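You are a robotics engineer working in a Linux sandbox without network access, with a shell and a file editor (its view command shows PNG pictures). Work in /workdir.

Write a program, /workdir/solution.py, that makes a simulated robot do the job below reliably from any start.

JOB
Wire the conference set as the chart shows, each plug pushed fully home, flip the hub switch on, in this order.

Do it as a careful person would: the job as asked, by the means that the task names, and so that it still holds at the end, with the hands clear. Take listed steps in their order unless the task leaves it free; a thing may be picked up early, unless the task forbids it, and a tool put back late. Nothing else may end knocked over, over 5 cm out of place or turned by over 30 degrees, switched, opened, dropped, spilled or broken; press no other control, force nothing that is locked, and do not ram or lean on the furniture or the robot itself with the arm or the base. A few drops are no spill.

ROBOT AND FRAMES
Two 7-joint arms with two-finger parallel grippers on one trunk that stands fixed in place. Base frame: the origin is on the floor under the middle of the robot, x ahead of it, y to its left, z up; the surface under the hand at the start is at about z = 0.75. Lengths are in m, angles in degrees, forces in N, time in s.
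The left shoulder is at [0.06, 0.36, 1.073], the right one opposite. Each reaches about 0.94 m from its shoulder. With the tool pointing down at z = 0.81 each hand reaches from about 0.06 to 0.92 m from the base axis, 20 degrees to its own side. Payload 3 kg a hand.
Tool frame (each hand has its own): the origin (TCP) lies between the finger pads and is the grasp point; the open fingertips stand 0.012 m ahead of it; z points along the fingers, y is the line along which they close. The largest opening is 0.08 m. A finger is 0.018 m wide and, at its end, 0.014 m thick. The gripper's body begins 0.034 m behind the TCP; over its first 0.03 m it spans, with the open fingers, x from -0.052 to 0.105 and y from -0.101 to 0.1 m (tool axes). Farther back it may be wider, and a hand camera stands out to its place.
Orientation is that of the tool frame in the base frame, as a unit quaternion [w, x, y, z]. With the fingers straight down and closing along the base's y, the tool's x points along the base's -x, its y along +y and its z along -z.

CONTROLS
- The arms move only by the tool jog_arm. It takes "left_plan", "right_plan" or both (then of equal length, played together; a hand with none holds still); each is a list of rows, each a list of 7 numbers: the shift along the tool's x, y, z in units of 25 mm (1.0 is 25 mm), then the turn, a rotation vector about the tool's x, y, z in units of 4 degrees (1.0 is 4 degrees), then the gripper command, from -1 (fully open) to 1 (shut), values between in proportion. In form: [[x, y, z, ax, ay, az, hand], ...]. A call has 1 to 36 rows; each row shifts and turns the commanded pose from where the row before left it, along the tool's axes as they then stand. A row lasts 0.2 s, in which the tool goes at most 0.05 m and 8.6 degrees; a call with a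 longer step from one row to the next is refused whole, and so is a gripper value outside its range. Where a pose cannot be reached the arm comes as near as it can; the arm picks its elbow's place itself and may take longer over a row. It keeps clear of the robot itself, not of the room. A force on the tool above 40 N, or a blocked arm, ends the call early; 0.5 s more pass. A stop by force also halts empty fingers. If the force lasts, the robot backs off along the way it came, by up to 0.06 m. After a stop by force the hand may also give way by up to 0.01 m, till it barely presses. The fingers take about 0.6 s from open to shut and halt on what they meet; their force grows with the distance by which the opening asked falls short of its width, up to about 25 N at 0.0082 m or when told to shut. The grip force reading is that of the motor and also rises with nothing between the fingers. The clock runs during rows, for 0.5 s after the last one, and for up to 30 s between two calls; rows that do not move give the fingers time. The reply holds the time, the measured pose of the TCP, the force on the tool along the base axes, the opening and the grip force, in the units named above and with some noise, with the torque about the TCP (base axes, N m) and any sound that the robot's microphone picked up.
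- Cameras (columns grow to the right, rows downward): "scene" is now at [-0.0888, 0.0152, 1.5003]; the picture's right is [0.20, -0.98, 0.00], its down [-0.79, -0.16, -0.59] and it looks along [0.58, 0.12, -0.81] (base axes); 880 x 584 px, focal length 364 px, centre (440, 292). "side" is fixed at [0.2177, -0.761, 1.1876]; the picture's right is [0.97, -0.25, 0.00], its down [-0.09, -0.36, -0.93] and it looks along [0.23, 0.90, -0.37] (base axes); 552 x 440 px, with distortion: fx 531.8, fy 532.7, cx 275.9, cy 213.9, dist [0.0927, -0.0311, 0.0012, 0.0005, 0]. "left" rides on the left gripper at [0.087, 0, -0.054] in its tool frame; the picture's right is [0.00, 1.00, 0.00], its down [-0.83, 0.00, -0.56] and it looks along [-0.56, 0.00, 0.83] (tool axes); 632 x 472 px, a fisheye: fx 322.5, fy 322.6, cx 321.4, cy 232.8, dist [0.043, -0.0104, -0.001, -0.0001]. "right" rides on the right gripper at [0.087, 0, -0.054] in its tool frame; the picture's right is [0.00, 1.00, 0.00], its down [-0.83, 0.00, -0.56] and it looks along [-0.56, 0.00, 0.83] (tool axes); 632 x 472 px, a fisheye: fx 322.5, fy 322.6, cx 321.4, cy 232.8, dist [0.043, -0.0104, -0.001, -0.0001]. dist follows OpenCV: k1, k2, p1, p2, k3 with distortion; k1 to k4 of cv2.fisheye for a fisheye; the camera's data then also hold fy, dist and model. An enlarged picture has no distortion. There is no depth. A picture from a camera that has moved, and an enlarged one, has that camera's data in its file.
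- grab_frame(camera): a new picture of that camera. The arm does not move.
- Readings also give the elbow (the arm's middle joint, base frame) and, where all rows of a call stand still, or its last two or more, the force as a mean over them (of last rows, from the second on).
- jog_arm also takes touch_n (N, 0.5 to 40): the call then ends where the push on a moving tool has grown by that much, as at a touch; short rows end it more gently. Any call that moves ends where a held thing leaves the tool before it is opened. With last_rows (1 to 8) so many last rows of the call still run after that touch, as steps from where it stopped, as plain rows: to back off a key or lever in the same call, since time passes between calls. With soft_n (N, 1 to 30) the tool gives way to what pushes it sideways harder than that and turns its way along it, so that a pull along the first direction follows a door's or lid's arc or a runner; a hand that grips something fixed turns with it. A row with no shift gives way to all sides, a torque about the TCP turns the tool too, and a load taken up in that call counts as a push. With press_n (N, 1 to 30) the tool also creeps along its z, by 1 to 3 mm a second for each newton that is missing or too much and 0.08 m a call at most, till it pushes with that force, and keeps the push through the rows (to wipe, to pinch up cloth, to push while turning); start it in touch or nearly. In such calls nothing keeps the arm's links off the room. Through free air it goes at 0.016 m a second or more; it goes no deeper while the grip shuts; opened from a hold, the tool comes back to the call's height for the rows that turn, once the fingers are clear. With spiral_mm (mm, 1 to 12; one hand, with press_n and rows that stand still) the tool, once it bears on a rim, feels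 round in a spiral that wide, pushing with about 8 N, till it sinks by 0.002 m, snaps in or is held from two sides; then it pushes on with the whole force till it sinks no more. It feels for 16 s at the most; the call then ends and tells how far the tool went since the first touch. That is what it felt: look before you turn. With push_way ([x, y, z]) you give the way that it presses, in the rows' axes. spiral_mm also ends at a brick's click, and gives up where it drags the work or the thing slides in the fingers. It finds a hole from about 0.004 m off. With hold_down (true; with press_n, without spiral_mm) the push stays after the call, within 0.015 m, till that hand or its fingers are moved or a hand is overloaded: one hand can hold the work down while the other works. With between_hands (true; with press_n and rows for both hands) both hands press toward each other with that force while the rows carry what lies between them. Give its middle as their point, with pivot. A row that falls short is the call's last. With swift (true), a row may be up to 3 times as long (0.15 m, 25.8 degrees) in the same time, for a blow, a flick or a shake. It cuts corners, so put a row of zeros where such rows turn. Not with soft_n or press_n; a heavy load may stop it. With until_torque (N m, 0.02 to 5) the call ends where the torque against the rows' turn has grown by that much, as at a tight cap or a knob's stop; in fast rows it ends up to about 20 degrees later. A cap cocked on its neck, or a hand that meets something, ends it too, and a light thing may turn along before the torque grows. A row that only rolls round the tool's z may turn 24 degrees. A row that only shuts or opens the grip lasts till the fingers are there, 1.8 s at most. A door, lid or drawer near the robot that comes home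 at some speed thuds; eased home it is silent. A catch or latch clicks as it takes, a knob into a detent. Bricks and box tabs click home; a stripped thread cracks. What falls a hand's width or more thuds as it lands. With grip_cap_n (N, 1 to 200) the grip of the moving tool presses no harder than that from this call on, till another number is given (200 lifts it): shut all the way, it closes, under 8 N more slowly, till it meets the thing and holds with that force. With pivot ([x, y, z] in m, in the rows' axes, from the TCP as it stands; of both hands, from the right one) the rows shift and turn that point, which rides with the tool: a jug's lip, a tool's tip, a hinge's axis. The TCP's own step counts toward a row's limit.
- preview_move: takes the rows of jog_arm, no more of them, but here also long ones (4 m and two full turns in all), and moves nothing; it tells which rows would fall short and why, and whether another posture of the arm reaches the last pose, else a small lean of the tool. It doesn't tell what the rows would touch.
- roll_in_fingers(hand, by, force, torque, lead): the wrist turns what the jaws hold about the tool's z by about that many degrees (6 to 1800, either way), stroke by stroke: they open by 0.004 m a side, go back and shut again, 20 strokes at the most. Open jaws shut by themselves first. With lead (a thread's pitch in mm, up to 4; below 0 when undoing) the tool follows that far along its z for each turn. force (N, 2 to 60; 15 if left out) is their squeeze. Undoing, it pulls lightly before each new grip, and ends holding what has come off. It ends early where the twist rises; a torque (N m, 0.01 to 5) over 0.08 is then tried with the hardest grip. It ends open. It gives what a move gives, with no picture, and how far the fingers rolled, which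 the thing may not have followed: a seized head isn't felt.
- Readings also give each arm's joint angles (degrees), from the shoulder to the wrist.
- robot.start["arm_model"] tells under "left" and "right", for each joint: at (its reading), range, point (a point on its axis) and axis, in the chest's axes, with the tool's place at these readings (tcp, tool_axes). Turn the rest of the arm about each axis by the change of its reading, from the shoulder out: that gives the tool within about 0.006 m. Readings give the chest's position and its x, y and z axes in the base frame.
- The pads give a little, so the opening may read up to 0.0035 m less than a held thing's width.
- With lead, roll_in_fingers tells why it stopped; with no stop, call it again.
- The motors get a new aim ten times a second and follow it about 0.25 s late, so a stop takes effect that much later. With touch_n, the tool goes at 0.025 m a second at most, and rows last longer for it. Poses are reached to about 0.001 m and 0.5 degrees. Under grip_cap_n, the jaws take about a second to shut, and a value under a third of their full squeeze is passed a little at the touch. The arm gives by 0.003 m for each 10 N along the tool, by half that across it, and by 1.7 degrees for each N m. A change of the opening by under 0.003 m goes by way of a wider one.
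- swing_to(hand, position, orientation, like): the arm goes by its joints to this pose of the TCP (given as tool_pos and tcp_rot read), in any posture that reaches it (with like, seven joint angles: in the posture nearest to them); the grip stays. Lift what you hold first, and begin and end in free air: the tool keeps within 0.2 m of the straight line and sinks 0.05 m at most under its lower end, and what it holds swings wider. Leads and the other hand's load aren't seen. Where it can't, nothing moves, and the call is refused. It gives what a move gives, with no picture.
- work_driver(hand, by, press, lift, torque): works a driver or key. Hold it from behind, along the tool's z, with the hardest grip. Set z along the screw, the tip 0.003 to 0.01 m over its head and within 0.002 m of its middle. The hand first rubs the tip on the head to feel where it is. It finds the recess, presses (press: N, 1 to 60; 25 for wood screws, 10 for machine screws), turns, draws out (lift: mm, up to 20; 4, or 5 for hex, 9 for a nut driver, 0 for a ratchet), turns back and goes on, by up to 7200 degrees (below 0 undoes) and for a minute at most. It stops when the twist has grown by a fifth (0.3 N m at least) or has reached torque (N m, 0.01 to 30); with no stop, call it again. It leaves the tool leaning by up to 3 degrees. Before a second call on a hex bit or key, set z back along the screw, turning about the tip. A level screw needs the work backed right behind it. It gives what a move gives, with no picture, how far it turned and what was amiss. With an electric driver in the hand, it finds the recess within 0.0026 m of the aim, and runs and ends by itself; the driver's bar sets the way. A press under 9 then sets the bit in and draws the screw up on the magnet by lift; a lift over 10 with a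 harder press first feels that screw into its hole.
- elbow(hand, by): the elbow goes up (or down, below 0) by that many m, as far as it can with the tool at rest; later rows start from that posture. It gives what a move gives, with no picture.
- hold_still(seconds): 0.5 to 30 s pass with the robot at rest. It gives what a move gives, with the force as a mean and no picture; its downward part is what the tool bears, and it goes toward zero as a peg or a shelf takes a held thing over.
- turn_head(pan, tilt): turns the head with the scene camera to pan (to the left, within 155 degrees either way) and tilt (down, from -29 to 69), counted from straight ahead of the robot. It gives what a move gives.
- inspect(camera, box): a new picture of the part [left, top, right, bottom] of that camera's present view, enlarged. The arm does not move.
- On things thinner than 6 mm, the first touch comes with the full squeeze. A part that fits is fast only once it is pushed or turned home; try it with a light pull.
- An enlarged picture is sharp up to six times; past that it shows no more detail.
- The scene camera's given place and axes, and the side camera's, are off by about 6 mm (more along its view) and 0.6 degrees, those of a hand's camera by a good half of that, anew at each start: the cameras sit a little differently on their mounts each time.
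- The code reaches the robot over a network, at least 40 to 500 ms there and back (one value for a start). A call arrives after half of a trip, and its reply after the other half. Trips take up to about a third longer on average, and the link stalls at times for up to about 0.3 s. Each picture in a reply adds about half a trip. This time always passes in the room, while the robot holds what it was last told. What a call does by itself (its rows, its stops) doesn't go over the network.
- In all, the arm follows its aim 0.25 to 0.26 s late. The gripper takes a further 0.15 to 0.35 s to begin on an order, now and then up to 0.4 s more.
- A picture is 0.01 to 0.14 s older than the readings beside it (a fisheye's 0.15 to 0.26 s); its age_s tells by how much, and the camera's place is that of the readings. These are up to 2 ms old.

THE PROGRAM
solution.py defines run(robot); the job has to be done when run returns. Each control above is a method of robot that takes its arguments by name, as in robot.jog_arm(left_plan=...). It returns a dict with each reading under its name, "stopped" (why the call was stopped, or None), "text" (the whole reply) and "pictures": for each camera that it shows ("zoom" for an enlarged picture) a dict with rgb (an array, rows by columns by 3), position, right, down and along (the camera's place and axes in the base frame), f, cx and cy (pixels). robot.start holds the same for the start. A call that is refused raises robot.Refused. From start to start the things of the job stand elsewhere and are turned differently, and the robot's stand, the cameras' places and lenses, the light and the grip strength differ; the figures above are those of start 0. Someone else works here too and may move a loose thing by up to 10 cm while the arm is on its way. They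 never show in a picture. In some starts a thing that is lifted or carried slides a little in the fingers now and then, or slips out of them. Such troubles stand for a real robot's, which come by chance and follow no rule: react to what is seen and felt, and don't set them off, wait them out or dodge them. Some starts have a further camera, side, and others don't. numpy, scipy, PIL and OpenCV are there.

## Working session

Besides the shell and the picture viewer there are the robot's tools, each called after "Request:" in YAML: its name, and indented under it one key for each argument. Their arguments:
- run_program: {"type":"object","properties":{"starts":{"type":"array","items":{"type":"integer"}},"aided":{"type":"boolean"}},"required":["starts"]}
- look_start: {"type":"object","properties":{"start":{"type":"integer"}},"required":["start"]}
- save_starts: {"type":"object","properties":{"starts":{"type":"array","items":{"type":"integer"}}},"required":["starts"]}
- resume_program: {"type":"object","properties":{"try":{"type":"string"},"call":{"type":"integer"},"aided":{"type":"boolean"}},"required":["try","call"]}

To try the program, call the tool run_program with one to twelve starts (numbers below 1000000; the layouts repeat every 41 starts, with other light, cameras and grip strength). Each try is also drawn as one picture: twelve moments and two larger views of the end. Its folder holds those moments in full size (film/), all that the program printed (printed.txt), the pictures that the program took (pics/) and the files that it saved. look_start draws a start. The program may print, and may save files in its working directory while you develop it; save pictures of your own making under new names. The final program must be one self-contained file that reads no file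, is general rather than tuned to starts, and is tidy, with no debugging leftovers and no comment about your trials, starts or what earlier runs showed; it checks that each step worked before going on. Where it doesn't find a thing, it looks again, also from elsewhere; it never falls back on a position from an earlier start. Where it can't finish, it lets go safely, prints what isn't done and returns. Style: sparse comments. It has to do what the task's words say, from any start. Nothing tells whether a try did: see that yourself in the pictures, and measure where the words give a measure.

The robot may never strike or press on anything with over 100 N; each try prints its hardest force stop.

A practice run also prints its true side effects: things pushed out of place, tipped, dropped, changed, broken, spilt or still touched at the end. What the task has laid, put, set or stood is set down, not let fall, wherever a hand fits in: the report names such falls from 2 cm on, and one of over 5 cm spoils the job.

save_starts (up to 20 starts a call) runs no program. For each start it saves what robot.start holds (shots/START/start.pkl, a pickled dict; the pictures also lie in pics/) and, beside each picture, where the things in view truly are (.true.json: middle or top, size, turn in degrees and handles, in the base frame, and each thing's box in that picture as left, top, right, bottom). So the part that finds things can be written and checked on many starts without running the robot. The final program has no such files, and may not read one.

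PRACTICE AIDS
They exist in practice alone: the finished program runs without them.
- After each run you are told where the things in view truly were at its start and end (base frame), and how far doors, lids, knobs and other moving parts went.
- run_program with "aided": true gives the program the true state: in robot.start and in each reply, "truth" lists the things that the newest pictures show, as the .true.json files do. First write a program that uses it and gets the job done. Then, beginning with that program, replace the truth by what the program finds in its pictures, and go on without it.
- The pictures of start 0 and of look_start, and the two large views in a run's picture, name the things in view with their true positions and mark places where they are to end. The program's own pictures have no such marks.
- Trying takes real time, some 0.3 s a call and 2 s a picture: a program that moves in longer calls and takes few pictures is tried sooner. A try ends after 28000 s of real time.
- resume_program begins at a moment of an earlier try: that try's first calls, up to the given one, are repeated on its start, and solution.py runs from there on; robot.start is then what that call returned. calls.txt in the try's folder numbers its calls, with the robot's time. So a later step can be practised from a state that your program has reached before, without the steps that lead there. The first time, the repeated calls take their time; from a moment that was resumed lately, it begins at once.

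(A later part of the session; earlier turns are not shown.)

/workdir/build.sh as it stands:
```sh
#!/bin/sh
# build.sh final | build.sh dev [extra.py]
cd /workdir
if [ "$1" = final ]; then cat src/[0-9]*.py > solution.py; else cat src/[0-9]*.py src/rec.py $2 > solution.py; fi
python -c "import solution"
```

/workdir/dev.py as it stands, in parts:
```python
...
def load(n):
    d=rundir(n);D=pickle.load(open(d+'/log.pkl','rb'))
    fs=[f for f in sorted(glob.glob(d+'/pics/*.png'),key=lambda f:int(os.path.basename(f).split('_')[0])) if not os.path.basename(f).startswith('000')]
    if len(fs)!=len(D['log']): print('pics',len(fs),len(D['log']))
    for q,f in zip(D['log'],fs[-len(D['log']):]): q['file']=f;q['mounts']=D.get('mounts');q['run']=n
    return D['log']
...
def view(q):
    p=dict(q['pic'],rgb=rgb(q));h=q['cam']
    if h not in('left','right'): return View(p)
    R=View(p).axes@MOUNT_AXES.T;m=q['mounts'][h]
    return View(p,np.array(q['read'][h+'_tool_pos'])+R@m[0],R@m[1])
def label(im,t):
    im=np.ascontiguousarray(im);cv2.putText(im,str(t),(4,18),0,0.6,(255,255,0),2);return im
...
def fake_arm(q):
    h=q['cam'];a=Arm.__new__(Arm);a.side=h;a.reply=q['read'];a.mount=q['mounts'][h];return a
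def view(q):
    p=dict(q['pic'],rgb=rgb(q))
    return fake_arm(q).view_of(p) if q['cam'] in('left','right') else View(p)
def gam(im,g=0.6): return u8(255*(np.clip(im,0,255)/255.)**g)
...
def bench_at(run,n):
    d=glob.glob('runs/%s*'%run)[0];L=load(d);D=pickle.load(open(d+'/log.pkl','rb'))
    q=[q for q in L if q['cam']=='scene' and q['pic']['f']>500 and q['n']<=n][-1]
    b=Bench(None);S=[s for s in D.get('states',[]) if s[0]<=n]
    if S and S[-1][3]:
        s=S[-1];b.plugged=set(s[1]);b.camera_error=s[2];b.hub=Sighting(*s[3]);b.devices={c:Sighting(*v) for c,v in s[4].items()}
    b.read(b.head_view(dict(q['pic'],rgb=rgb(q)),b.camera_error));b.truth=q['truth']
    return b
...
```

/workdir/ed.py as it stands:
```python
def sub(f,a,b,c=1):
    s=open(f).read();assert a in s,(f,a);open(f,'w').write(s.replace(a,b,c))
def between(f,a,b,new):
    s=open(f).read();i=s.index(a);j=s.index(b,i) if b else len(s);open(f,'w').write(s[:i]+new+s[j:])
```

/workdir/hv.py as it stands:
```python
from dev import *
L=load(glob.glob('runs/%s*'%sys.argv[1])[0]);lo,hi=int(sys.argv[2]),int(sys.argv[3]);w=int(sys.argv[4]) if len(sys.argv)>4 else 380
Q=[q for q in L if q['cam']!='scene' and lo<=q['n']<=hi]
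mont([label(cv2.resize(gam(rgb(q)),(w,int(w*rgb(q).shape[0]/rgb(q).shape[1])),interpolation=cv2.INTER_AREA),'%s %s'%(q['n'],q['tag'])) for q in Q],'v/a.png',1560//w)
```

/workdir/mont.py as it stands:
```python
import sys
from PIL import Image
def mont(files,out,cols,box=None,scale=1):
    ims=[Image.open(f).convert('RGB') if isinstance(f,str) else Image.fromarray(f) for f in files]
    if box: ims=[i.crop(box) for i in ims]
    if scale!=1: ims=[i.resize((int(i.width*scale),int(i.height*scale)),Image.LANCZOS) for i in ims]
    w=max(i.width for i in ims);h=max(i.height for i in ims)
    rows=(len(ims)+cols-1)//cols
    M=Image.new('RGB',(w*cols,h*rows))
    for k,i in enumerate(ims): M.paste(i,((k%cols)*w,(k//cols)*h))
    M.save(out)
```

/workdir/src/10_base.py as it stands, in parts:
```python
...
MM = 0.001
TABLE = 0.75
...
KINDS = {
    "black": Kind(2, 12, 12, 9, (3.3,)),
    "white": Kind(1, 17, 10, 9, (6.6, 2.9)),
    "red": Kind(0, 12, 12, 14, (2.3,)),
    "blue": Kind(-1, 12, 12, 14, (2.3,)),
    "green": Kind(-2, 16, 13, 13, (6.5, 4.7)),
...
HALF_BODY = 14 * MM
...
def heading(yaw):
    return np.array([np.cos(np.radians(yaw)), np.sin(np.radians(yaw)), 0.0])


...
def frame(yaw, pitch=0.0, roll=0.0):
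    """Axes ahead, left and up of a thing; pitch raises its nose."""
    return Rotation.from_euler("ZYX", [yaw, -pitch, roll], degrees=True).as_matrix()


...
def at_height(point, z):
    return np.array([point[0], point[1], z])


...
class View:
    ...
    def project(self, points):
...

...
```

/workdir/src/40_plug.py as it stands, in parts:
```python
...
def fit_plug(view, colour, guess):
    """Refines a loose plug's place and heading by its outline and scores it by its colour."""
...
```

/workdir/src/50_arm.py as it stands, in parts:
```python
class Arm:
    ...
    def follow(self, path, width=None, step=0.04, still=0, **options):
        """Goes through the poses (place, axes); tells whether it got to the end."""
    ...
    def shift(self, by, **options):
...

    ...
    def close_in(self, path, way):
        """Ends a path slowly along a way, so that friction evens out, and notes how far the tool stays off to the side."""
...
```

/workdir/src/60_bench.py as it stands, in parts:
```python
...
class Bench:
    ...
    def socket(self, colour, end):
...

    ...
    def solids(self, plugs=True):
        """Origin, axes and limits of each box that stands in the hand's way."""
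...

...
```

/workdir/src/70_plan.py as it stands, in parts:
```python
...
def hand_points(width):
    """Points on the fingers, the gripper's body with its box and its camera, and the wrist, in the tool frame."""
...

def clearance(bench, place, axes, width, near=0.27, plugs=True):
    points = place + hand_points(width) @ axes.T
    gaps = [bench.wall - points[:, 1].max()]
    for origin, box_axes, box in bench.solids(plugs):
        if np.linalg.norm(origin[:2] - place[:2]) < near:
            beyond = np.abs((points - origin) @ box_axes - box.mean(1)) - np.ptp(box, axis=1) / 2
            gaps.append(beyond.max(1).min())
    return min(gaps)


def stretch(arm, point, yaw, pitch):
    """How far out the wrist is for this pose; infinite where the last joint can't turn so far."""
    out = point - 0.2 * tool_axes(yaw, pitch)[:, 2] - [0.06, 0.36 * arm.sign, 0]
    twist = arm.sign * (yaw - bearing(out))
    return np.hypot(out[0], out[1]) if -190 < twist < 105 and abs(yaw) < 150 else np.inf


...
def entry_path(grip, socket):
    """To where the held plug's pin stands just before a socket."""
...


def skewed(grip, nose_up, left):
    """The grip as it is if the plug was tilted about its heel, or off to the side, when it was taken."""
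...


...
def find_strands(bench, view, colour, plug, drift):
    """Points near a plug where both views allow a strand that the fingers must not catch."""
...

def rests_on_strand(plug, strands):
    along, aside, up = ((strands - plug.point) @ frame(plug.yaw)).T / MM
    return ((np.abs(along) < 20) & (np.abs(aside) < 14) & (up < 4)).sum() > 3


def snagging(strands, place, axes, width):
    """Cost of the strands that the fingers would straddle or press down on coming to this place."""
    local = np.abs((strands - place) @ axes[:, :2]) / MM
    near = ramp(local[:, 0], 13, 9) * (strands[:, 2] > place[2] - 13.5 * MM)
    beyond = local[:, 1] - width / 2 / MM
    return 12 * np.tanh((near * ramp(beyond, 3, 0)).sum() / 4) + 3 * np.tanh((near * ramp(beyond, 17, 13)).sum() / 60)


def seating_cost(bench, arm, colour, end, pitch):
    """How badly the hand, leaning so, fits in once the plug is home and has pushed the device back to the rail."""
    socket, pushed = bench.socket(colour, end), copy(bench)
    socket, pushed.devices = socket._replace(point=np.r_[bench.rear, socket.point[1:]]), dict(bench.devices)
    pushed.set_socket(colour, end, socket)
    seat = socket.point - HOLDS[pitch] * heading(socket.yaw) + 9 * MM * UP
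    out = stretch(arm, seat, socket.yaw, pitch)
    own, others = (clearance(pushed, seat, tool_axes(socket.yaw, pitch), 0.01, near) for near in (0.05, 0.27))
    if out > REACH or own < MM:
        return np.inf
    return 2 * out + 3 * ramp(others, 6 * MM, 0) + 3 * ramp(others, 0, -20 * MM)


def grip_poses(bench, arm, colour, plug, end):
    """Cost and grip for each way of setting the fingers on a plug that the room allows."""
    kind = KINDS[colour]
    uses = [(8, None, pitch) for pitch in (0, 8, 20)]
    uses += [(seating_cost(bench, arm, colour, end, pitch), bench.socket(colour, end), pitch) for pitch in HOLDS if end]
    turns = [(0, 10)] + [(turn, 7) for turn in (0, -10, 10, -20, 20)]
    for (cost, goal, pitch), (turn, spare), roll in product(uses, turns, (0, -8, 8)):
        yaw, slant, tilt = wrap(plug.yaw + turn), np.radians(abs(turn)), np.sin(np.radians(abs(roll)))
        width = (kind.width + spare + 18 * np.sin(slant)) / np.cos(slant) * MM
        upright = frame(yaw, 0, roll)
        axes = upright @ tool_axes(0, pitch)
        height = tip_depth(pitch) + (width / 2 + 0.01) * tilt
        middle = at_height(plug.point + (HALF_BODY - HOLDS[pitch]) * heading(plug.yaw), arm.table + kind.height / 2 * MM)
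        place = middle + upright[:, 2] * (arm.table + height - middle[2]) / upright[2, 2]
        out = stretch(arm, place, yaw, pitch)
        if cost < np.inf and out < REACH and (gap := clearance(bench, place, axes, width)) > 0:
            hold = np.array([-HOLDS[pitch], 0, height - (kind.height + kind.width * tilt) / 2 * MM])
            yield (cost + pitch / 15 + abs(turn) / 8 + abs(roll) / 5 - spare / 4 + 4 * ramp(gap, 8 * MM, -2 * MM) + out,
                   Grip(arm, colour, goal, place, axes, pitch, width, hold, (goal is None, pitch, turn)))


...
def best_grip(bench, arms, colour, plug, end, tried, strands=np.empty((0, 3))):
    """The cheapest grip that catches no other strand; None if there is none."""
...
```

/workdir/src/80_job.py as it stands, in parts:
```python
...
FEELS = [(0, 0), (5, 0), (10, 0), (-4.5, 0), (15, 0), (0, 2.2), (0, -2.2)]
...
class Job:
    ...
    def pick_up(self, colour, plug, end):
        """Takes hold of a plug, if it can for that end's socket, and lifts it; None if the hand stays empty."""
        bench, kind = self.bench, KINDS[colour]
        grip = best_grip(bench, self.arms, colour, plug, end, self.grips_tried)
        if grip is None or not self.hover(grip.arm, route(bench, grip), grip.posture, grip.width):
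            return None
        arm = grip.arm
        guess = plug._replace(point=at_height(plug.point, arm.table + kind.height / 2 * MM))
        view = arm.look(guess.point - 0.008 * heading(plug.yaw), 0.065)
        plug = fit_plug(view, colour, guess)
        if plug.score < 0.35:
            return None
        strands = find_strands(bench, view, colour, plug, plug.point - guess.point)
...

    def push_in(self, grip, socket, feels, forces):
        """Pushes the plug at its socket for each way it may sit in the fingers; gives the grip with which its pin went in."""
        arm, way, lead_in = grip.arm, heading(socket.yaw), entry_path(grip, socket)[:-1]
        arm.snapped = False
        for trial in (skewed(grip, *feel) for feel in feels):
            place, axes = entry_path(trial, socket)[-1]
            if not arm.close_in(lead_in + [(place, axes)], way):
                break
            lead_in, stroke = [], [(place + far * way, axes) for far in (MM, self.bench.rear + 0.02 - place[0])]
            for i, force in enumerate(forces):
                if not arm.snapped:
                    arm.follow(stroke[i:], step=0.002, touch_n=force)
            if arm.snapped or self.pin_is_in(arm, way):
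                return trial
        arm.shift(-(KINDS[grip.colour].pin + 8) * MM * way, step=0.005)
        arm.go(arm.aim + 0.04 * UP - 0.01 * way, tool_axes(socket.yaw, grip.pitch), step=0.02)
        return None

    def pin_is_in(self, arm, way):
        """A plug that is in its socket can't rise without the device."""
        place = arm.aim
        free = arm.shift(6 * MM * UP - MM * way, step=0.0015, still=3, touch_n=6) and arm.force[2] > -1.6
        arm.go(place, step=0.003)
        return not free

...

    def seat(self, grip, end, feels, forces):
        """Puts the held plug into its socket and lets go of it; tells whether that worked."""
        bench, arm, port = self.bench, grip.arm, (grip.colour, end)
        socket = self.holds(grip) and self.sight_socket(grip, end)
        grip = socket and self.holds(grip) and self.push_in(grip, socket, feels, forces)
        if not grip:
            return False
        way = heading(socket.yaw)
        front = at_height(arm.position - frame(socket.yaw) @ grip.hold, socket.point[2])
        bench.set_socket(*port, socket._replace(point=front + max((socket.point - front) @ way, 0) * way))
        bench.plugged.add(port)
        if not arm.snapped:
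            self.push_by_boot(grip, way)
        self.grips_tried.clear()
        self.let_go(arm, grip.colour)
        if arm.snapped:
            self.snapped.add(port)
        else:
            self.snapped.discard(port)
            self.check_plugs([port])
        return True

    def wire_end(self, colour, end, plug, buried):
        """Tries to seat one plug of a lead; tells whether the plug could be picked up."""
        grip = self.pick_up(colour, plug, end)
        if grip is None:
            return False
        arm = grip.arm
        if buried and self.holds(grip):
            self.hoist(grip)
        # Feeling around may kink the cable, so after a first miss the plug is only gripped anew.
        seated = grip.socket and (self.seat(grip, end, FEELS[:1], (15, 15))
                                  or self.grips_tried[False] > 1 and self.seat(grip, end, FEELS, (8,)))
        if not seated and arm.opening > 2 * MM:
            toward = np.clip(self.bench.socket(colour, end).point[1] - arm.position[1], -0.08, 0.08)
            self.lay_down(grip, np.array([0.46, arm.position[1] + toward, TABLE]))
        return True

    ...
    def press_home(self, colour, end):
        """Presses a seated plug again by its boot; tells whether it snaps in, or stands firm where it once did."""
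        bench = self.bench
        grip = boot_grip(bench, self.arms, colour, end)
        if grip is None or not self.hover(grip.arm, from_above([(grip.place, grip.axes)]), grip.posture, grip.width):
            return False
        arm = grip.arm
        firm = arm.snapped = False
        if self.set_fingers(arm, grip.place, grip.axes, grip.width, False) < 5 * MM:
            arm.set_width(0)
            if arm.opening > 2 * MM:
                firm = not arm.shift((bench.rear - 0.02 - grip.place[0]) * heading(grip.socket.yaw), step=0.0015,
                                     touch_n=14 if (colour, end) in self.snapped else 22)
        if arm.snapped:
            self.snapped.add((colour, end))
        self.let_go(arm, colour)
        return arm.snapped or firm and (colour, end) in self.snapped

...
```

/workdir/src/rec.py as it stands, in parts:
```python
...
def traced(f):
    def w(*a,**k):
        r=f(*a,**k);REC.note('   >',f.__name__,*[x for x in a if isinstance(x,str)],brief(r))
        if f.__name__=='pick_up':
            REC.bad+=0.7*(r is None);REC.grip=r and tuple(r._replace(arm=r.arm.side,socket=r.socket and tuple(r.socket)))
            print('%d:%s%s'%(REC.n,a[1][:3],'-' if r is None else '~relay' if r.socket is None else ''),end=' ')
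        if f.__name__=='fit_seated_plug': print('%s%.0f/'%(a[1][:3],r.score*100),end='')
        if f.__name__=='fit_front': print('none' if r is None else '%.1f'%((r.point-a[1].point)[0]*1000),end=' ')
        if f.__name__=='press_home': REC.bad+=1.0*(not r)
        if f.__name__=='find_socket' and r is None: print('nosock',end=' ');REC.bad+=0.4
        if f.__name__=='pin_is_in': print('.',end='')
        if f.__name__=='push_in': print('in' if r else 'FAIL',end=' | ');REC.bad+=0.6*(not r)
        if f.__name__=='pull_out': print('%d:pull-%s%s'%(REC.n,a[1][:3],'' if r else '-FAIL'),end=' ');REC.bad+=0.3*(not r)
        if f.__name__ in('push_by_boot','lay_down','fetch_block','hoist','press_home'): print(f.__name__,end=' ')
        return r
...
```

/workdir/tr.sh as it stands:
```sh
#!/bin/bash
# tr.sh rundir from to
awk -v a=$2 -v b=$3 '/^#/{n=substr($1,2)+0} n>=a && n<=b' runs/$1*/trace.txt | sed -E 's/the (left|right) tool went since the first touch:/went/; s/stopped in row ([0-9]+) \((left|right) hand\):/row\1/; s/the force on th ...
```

```bash
cd /workdir && ./tr.sh 032 20 98 | cut -c1-150; python hv.py 032 45 98
```

```text
#20 31.9 l sight_socket [527.9 -29.8 875.7] F [-0.7, 0.0, -0.5] w 0.0118 [ 47 24 -7 121 -10 28 50] e220 
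 > find_socket red S([592.3 12.5] -0.3 0.99)
#22 34.8 l push_in [554.3 12.7 789.5] F [0.2, 0.0, 0.0] w 0.0118 
#23 36.7 l push_in [559.5 12.1 789.8] F [-1.0, 0.6, 0.4] w 0.0118 touch
#24 38.9 l pin_is_in [558.3 12.1 794.4] F [0.2, -1.1, -0.4] w 0.0118 
#25 40.1 l pin_is_in [558.5 12.3 788.4] F [-0.2, -0.2, 0.0] w 0.0118 
 > pin_is_in False
#26 41.7 l push_in [554.9 13.1 787.3] F [0.5, -0.7, -1.1] w 0.0118 
#27 43.6 l push_in [559.6 13. 788.4] F [-1.7, 0.5, -1.0] w 0.0118 touch
#28 45.9 l pin_is_in [558.8 13.7 795.4] F [0.0, 0.1, 1.2] w 0.0118 
#29 47.1 l pin_is_in [559.7 13.5 790. ] F [-0.4, 0.5, -0.8] w 0.0118 
 > pin_is_in False
#30 48.7 l push_in [555.8 13.2 789.5] F [-0.3, 0.5, -0.3] w 0.0118 
#31 51.3 l push_in [568.8 12.7 787.9] F [1.7, -0.8, -1.1] w 0.0118 touch
#32 52.5 l pin_is_in [568. 12.9 788.4] F [-2.1, 1.8, 1.6] w 0.0118 touch
#33 53.4 l pin_is_in [568. 12.8 788.5] F [-3.9, 2.2, 2.1] w 0.0118 
 > pin_is_in True
 > push_in Grip(l [527. -47.] yaw -6 p1 roll 0 style (False, 0, 0) hold [-18.2 0. 6.4])
#34 55.0 l push_by_boot [568. 12.8 788.5] F [-1.0, 0.0, -0.1] w 0.0184 
#35 56.2 l push_by_boot [545.5 11.8 784. ] F [0.5, -0.2, -0.5] w 0.0184 
#36 57.5 l push_by_boot [545.5 11.8 784.1] F [-0.5, 0.5, 0.5] w 0.006 
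#37 60.0 l push_by_boot [552.1 11.8 783.7] F [-1.1, 1.0, 0.3] w 0.006 heard: snap touch
 > push_by_boot None
#38 61.6 l let_go [552.4 11.7 784.6] F [-0.2, -0.3, -0.3] w 0.0193 
#39 64.0 l let_go [504.8 13.8 977.8] F [-0.3, -0.3, 0.0] w 0.0193 
#40 65.9 l rest [ 449.2 363.2 1219.9] F [0.1, -1.0, 0.5] w 0.0193 [ 0 -30 0 127 0 84 0] e361 
 > bench 41 plugged 1 empty 9 [2, 2, 1, 2, 2]
 > best_grip white hub Grip(r [ 470. -157.] yaw 26 p0 roll 0 style (False, 0, 0) hold [-18. 0. 7.3])
#42 70.0 r hover [ 470.5 -157.1 980.1] F [0.2, 0.2, 0.8] w 0.0295 [ 30 -8 -4 142 -1 46 1] e-346 [ 31 -8 -5 142 -1 45 1]
#43 71.4 r hover [ 471.1 -157.6 840.3] F [0.3, 0.4, 0.9] w 0.0267 [ 30 11 -3 146 2 23 -1] e-293 
 > fit_plug white S([ 473.7 -155.7] 27.0 0.80)
 > best_grip white hub Grip(r [ 470. -158.] yaw 27 p0 roll 0 style (False, 0, 0) hold [-18. 0. 7.3])
#45 74.0 r set_fingers [ 469.5 -157.3 777.5] F [-0.4, -0.5, 0.1] w 0.0267 
#46 76.8 r set_fingers [ 470.9 -156.8 762.3] F [-0.3, -0.3, 0.2] w 0.0264 touch
#47 77.7 r set_fingers [ 471. -156.8 762.3] F [0.4, 0.0, 0.0] w 0.0265 
#48 78.9 r pick_up [ 471. -156.8 762.3] F [0.2, 1.2, 0.2] w 0.0163 
#49 81.1 r pick_up [ 470.7 -158.8 824.5] F [0.5, 0.6, -0.6] w 0.0163 
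 > pick_up white hub Grip(r [ 471. -157.] yaw 27 p0 roll 0 style (False, 0, 0) hold [-18. 0. 7.3])
#50 83.8 r sight_socket [529.8 6.7 877.4] F [-0.5, -0.9, -0.5] w 0.0163 [ 46 22 -7 122 -3 30 42] e-227 
 > find_socket white S([594.1 50.4] 0.1 0.99)
#52 86.6 r push_in [560. 51.9 791.1] F [0.8, 0.1, 0.0] w 0.0163 
#53 88.8 r push_in [567.7 48.7 790.2] F [-0.8, -0.9, -0.6] w 0.0163 touch
#54 91.0 r pin_is_in [567.4 49.8 797.2] F [-0.1, -0.7, -0.5] w 0.0163 
#55 92.2 r pin_is_in [567.5 50. 791.2] F [-3.3, 0.2, 0.4] w 0.0163 
 > pin_is_in False
#56 93.9 r push_in [561.8 50.1 789.7] F [0.3, -0.8, -1.0] w 0.0163 
#57 95.8 r push_in [569.4 51.4 788.1] F [0.8, -1.0, 0.4] w 0.0163 touch
#58 97.1 r pin_is_in [568.4 51.4 788.1] F [1.1, 0.4, -1.7] w 0.0163 touch
#59 97.9 r pin_is_in [569.3 51.3 788. ] F [-1.8, 0.2, -2.4] w 0.0163 
 > pin_is_in True
 > push_in Grip(r [ 471. -157.] yaw 27 p2 roll 0 style (False, 0, 0) hold [-18.4 0. 7.5])
#60 99.2 r push_by_boot [570.3 51.5 789.3] F [-0.9, 0.4, 0.5] w 0.0234 
#61 100.4 r push_by_boot [546.6 50.9 784.5] F [-0.2, 0.4, -0.6] w 0.0234 
#62 101.4 r push_by_boot [546.5 50.7 785. ] F [-0.6, 0.3, -0.1] w 0.0 
 > push_by_boot None
#63 102.6 r let_go [546.5 50.7 785. ] F [-0.1, -0.5, 0.0] w 0.0239 
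#64 105.0 r let_go [500.5 51.7 983.5] F [0.0, 0.0, 0.7] w 0.0239 
#65 106.7 r is_home [633.9 49.7 996.2] F [0.1, -0.4, -0.3] w 0.0239 
 > fit_seated_plug white S([587.8 50.3] 9.1 0.74)
 > fit_front S([594.2 51.3] 3.3 0.32)
 > boot_grip white hub Grip(r [546. 48.] yaw 3 p0 roll 0 style None hold None)
#67 108.6 r hover [545.3 48.1 980. ] F [0.5, -0.1, 0.2] w 0.0239 [ 41 20 -2 106 1 54 36] e-239 [ 43 20 -3 105 1 55 36]
#68 110.0 r hover [544.5 49.3 864.4] F [0.0, 0.1, -0.1] w 0.0239 [ 41 30 -1 108 1 41 36] e-211 
#69 111.8 r set_fingers [546.1 48.2 801.7] F [0.1, -0.4, 0.5] w 0.0239 
#70 114.0 r set_fingers [546.1 48. 787.1] F [0.0, 0.5, -0.1] w 0.0239 
#71 115.2 r press_home [546.2 48. 787.1] F [1.0, -0.3, -0.5] w 0.0001 
#72 116.5 r let_go [546.2 48. 787.2] F [-0.4, 1.0, 0.5] w 0.0239 
#73 118.9 r let_go [500.1 45.9 979.9] F [0.2, 0.6, 0.4] w 0.0239 
 > press_home white hub False
#74 121.0 r rest [ 449.3 -337.5 1220.1] F [-0.1, 0.5, -0.6] w 0.0239 [ 1 -30 2 127 1 84 2] e-358 
 > bench 75 plugged 2 empty 8 [2, 1, 1, 2, 2]
 > bench 76 plugged 2 empty 8 [2, 1, 1, 2, 2]
 > best_grip green device Grip(r [ 467. -292.] yaw 27 p25 roll 0 style (False, 25, 0) hold [-30. 0. 8.])
#77 127.8 r hover [ 467.3 -291.7 980.3] F [1.1, -0.6, 0.5] w 0.0239 [-48 -42 62 159 76 43 -72] e-175 [-51 -45 64 159 79 46 -73]
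#78 129.8 r hover [ 466.6 -291.6 846.4] F [0.3, 0.6, -0.3] w 0.026 [ -81 -31 103 154 109 30 -101] e-171 
 > fit_plug green S([ 481.1 -284.5] 30.5 0.90)
 > best_grip green device Grip(r [ 467. -291.] yaw 31 p25 roll -8 style (False, 25, 0) hold [-30. 0. 10.1])
#80 131.8 r rise [ 465.9 -292.4 981. ] F [0.0, -0.4, -1.1] w 0.026 
#81 132.8 r hover [ 466.5 -291.8 979.5] F [-0.2, -0.2, -0.1] w 0.026 [-45 -43 64 160 77 35 -76] e-174 [-48 -47 67 160 80 39 -77]
#82 134.2 r hover [ 466.8 -290.8 847.3] F [0.3, -0.2, -0.7] w 0.026 [ -79 -34 105 154 115 26 -107] e-153 
#83 136.0 r set_fingers [ 466.9 -290.7 784. ] F [-0.7, 0.0, -0.5] w 0.026 
#84 138.5 r set_fingers [ 467.6 -291. 768.6] F [-0.3, -1.8, 0.8] w 0.026 touch
#85 139.3 r set_fingers [ 467.6 -290.8 769.6] F [0.2, 0.2, -0.4] w 0.026 
#86 140.4 r pick_up [ 467.4 -290.8 769.9] F [0.7, 0.0, 2.9] w 0.0148 
#87 142.8 r pick_up [ 465.9 -290.7 826. ] F [0.0, -0.1, -0.2] w 0.0148 
 > pick_up green device Grip(r [ 467. -291.] yaw 31 p25 roll -8 style (False, 25, 0) hold [-30. 0. 12.3])
#88 144.6 r lay_down [ 417.7 -251.3 785.2] F [0.8, -0.4, -0.5] w 0.0148 
#89 146.8 r lay_down [ 418.4 -251.2 769.9] F [0.1, -0.4, 0.9] w 0.0148 touch
#90 148.4 r lay_down [ 418.4 -251.2 769.9] F [0.5, -0.7, -0.2] w 0.0262 
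#91 149.6 r lay_down [ 419.5 -250. 808.5] F [-0.7, -0.2, 0.7] w 0.0262 
 > lay_down None
#92 151.8 r rise [ 416.8 -250.9 979.7] F [-0.2, 0.6, -0.5] w 0.0262 
#93 156.5 r rest [ 450.3 -336.1 1220.2] F [0.5, -0.2, 0.5] w 0.0262 [ 1 -30 2 126 1 84 2] e-356 
 > bench 94 plugged 2 empty 8 [2, 1, 1, 2, 2]
 > best_grip red device Grip(l [529. 27.] yaw -7 p14 roll 0 style (False, 14, 0) hold [-24. 0. 7.9])
#95 161.2 l hover [528.7 27.2 980.2] F [-0.5, -0.1, 0.2] w 0.0193 [ 31 6 5 129 -13 34 39] e292 [ 39 6 -2 129 -12 33 39]
#96 162.6 l hover [529.8 25.5 844. ] F [0.1, 0.0, -0.4] w 0.0224 [ 39 23 -4 130 -18 16 45] e241 
 > fit_plug red S([539.2 24.3] -9.0 0.89)
 > best_grip red device None
 > pick_up red device None
```

View /workdir/v/a.png

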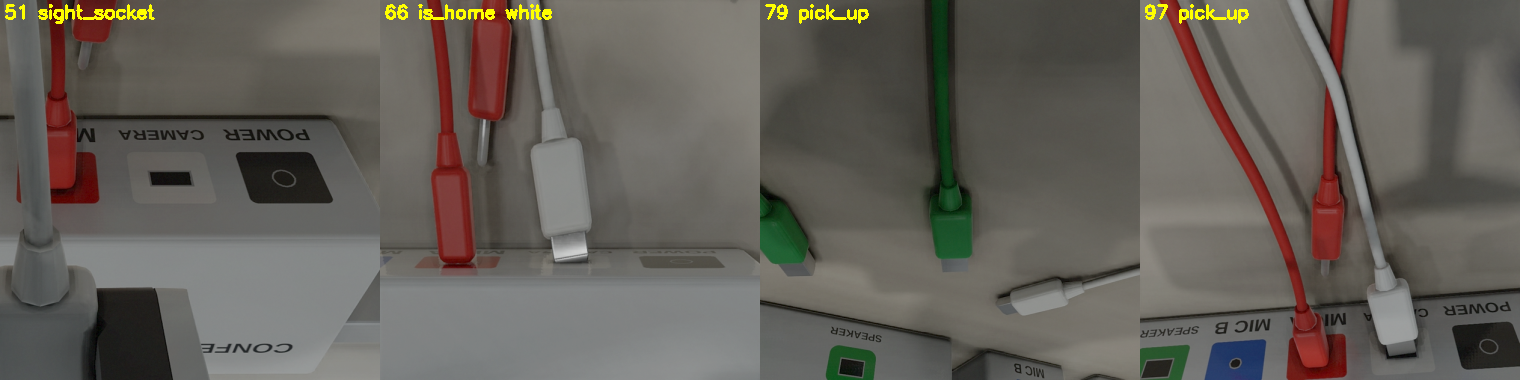

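```bash
cd /workdir && cat > t16.py <<'E'
from dev import *
from multiprocessing import Pool
def job(a):
    r,n=a;d=glob.glob('runs/%s*'%r)[0];q=[q for q in load(d) if q['n']==n][0]
    b=bench_at(r,n);v=view(q);pos=fake_arm(q).position
    c,p=min(((c,p) for c in KINDS for p in b.loose[c] if len(q['tag'].split())<2 or c==q['tag'].split()[1]),key=lambda x:np.linalg.norm((x[1].point-pos)[:2]))
    guess=p._replace(point=at_height(p.point,TABLE+KINDS[c].height/2*MM));plug=fit_plug(v,c,guess)
    S=find_strands(b,v,c,plug,plug.point-guess.point)
    al,asd,up=((S-plug.point)@frame(plug.yaw)).T/MM
    near=(np.abs(al)<25)&(np.abs(asd)<16)
    im=gam(v.rgb)
    for s,u in zip(S,up): cv2.circle(im,tuple(v.project(s).round().astype(int).tolist()),3,(255,0,255) if u<4 else (0,255,255),-1)
    return r,n,c,int(near.sum()),bool(rests_on_strand(plug,S)),label(cv2.resize(im,(260,260),interpolation=cv2.INTER_AREA),'%s %d %s'%(r[:3]+r[-2:],n,bool(rests_on_strand(plug,S))))
if __name__=='__main__':
    J=[(r,q['n']) for r in sys.argv[1:] for q in load(glob.glob('runs/%s*'%r)[0]) if q['tag'].startswith('pick_up') and q['cam']!='scene']
    R=Pool(4).map(job,J)
    print(len(R),[x[:5] for x in R if x[3]])
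    mont([x[5] for x in R if x[3]],'v/a.png',6)
E
nproc; time python t16.py 022 023 024 026 028 029 030_start91 030_start86 032
```

```text
2
104 [('022', 149, 'white', 54, True), ('023', 301, 'blue', 4, False), ('026', 127, 'white', 37, True), ('026', 158, 'white', 70, True), ('028', 129, 'white', 9, False), ('028', 388, 'blue', 18, False), ('029', 65, 'blue', 42, True), ('029', 192, 'white', 199, True), ('029', 216, 'white', 193, True), ('029', 222, 'white', 220, True), ('030_start91', 191, 'blue', 15, False), ('030_start86', 184, 'blue', 97, True), ('032', 79, 'green', 7, True), ('032', 97, 'red', 104, False)]
real	1m43.647s
user	3m20.680s
sys	0m3.872s
```

View /workdir/v/a.png

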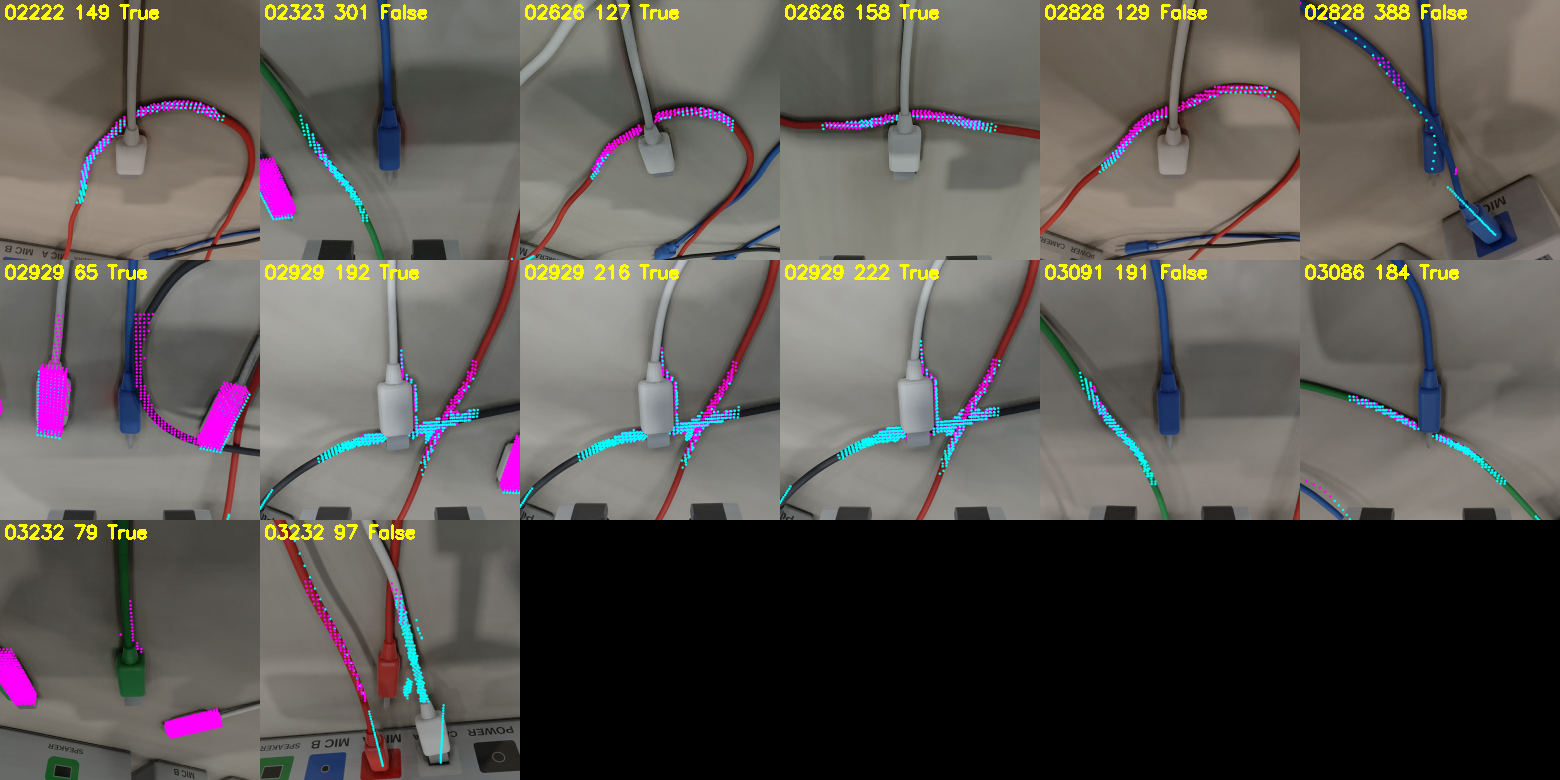

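```bash
cd /workdir && python - <<'E'
from ed import *
f='src/80_job.py'
between('src/70_plan.py','def rests_on_strand(','def snagging(','''def rests_on_strand(plug, strands):
    along, aside, up = ((strands - plug.point) @ frame(plug.yaw)).T / MM
    aside = aside[(np.abs(along) < 24) & (np.abs(aside) < 20) & (up < 16)]
    return min((aside > 5).sum(), (aside < -5).sum()) > 3


''')
between('src/70_plan.py','def clearance(','def stretch(','''def gap_to(bench, points, place, near=0.27, plugs=True):
    """How far these points keep from the wall and from the things near a place."""
    gaps = [bench.wall - points[:, 1].max()]
    for origin, box_axes, box in bench.solids(plugs):
        if np.linalg.norm(origin[:2] - place[:2]) < near:
            beyond = np.abs((points - origin) @ box_axes - box.mean(1)) - np.ptp(box, axis=1) / 2
            gaps.append(beyond.max(1).min())
    return min(gaps)


def clearance(bench, place, axes, width, **options):
    return gap_to(bench, place + hand_points(width) @ axes.T, place, **options)


def dangles(bench, plug):
    """A plug that hangs from a socket by its pin seems to lie inside the device."""
    return gap_to(bench, plug.point + [HALF_BODY * heading(plug.yaw)], plug.point, plugs=False) < 0


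''')
sub('src/70_plan.py','0.01, near) for near in','0.01, near=near) for near in')
sub('src/70_plan.py','''        width = (kind.width + spare''','''        width = (kind.width + spare''')
sub(f,'''        grip = best_grip(bench, self.arms, colour, plug, end, self.grips_tried)
''','''        grip = None if dangles(bench, plug) else best_grip(bench, self.arms, colour, plug, end, self.grips_tried)
''')
between(f,'''    def push_in(''','''        arm.shift(-(KINDS[grip.colour].pin + 8)''','''    def push_in(self, grip, socket, feeling):
        """Pushes the plug into its socket, at once or after feeling for it; gives the grip with which the pin went in."""
        arm, way, lead_in = grip.arm, heading(socket.yaw), entry_path(grip, socket)[:-1]
        arm.snapped = False
        for trial in [skewed(grip, *feel) for feel in FEELS] if feeling else [grip]:
            place, axes = entry_path(trial, socket)[-1]
            if not arm.close_in(lead_in + [(place, axes)], way):
                break
            lead_in, stroke = [], [(place + far * way, axes) for far in (MM, self.bench.rear + 0.02 - place[0])]
            arm.follow(stroke, step=0.002, touch_n=8 if feeling else 15)
            if feeling and not self.pin_is_in(arm, way):
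                continue
            for _ in range(1 + feeling):
                if not arm.snapped:
                    arm.follow(stroke[1:], step=0.002, touch_n=15)
            if feeling or self.pin_is_in(arm, way):
                return trial
''')
sub(f,'''        place = arm.aim
        free =''','''        if arm.snapped:
            return True
        place = arm.aim
        free =''')
sub(f,'def seat(self, grip, end, feels, forces):','def seat(self, grip, end, feeling):')
sub(f,'self.push_in(grip, socket, feels, forces)','self.push_in(grip, socket, feeling)')
sub(f,'''(self.seat(grip, end, FEELS[:1], (15, 15))
                                  or self.grips_tried[False] > 1 and self.seat(grip, end, FEELS, (8,)))''','''(self.seat(grip, end, False) or self.grips_tried[False] > 1 and self.seat(grip, end, True))''')
sub(f,'''                                     touch_n=14 if (colour, end) in self.snapped else 22)
''','''                                     touch_n=14 if (colour, end) in self.snapped else 22)
            else:
                bench.plugged.discard((colour, end))
''')
sub('src/rec.py',"if f.__name__=='pin_is_in': print('.',end='')","if f.__name__=='pin_is_in' and not a[1].snapped: print('.',end='')")
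E
./build.sh dev
```

```text
(no output)
```

Request:
run_program:
  starts: [127,93]

```text
start 127: the program ran to its end; ended at 523 s after 262 calls; force stops 0; side effects: none; picture: runs/033_start127/film.png
truly, at the start (base frame, m): black lead middle [0.324, 0.32, 0.752]; black plug middle [0.441, 0.396, 0.756], turned -72.0 degrees; black plug middle [0.464, 0.328, 0.756], turned -72.0 degrees; white lead middle [0.37, -0.131, 0.752]; white plug middle [0.507, -0.085, 0.755], turned -85.0 degrees; white plug middle [0.501, -0.155, 0.755], turned -88.0 degrees; red lead middle [0.345, -0.03, 0.752]; red plug middle [0.473, 0.027, 0.756], turned -78.0 degrees; red plug middle [0.486, -0.04, 0.756], turned -82.0 degrees; blue lead middle [0.382, 0.173, 0.752]; blue plug middle [0.514, 0.224, 0.756], turned -83.0 degrees; blue plug middle [0.522, 0.153, 0.756], turned -83.0 degrees; green lead middle [0.299, -0.299, 0.752]; green plug middle [0.438, -0.272, 0.756], turned -94.0 degrees; green plug middle [0.433, -0.344, 0.756], turned -94.0 degrees; hub switch middle [0.613, -0.033, 0.814], slid to 0.0 (shut 0.0, open 0.012)
truly, at the end (base frame, m): black lead middle [0.458, 0.229, 0.764]; black plug middle [0.572, 0.386, 0.782], turned -71.0 degrees; black plug middle [0.578, 0.097, 0.782], turned -90.0 degrees; white lead middle [0.454, 0.182, 0.765]; white plug middle [0.579, 0.298, 0.782], turned -90.0 degrees; white plug middle [0.578, 0.059, 0.781], turned -89.0 degrees; red lead middle [0.447, 0.101, 0.763]; red plug middle [0.579, 0.197, 0.782], turned -87.0 degrees; red plug middle [0.581, 0.021, 0.782], turned -90.0 degrees; blue lead middle [0.446, -0.097, 0.765]; blue plug middle [0.581, -0.017, 0.782], turned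 -90.0 degrees; blue plug middle [0.579, -0.167, 0.782], turned -86.0 degrees; green lead middle [0.454, -0.167, 0.763]; green plug middle [0.58, -0.054, 0.782], turned -92.0 degrees; green plug middle [0.58, -0.291, 0.782], turned -93.0 degrees; hub switch middle [0.63, -0.045, 0.814], slid to 0.012 (shut 0.0, open 0.012)
truly, parts that move: hub switch slides from 0 (shut) to 12 (open) mm: 0 at the start, 0 to 12 on the way, 12 at the end
19:red in | 34:red in | fetch_block 57:bla in | 72:bla in | 89:whi in | 106:whi .in | push_by_boot 130:gre .in | push_by_boot 154:gre in | 179:pull-blu 190:blu in | 208:blu~relay lay_down 222:blu in | bla44/-0.0 whi88/-0.0 red88/0.3 bla48/0.1 whi84/0.9 red89/0.4 blu90/0.2 gre84/0.8 blu88/0.1 gre83/0.2 All ten plugs are home and the hub is switched on.
clock 522.7 calls 262

start 93: the program ran to its end; ended at 521 s after 247 calls; force stops 0; side effects: none; picture: runs/033_start93/film.png
truly, at the start (base frame, m): black lead middle [0.353, 0.311, 0.753]; black plug middle [0.476, 0.373, 0.756], turned -77.0 degrees; black plug middle [0.494, 0.305, 0.757], turned -84.0 degrees; white lead middle [0.402, -0.129, 0.752]; white plug middle [0.537, -0.091, 0.755], turned -89.0 degrees; white plug middle [0.538, -0.163, 0.755], turned -89.0 degrees; red lead middle [0.374, 0.003, 0.752]; red plug middle [0.492, 0.082, 0.756], turned -71.0 degrees; red plug middle [0.516, 0.014, 0.756], turned -71.0 degrees; blue lead middle [0.389, 0.271, 0.753]; blue plug middle [0.531, 0.238, 0.756], turned -119.0 degrees; blue plug middle [0.491, 0.177, 0.756], turned -112.0 degrees; green lead middle [0.292, -0.298, 0.752]; green plug middle [0.43, -0.269, 0.756], turned -93.0 degrees; green plug middle [0.427, -0.341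, 0.756], turned -93.0 degrees; hub switch middle [0.629, -0.041, 0.814], slid to 0.0 (shut 0.0, open 0.012)
truly, at the end (base frame, m): black lead middle [0.466, 0.246, 0.765]; black plug middle [0.576, 0.4, 0.782], turned -96.0 degrees; black plug middle [0.579, 0.089, 0.782], turned -90.0 degrees; white lead middle [0.416, 0.441, 0.754]; white plug middle [0.382, 0.409, 0.763], turned 41.0 degrees; white plug middle [0.269, 0.455, 0.755], turned -125.0 degrees; red lead middle [0.448, 0.103, 0.763]; red plug middle [0.578, 0.191, 0.782], turned -96.0 degrees; red plug middle [0.581, 0.013, 0.782], turned -90.0 degrees; blue lead middle [0.446, -0.084, 0.763]; blue plug middle [0.581, -0.025, 0.782], turned -90.0 degrees; blue plug middle [0.581, -0.149, 0.782], turned -89.0 degrees; green lead middle [0.292, -0.298, 0.752]; green plug middle [0.43, -0.269, 0.756], turned -93.0 degrees; green plug middle [0.427, -0.341, 0.756], turned -93.0 degrees; hub switch middle [0.63, -0.041, 0.814], slid to -0.0 (shut 0.0, open 0.012)
truly, parts that move: hub switch slides from 0 (shut) to 12 (open) mm: 0 at the start, 0 to 0 on the way, -0 at the end
19:red in | 34:red in | 56:pull-blu 67:blu in | 82:blu in | 97:bla in | 112:bla in | 134:pull-whi 146:whi- 157:whi in | 173:whi .FAIL | lay_down 198:whi- 209:whi- 226:pull-whi 243:pull-whi 246:whi- 247:whi- ABORT
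clock 519.8 calls 247
```

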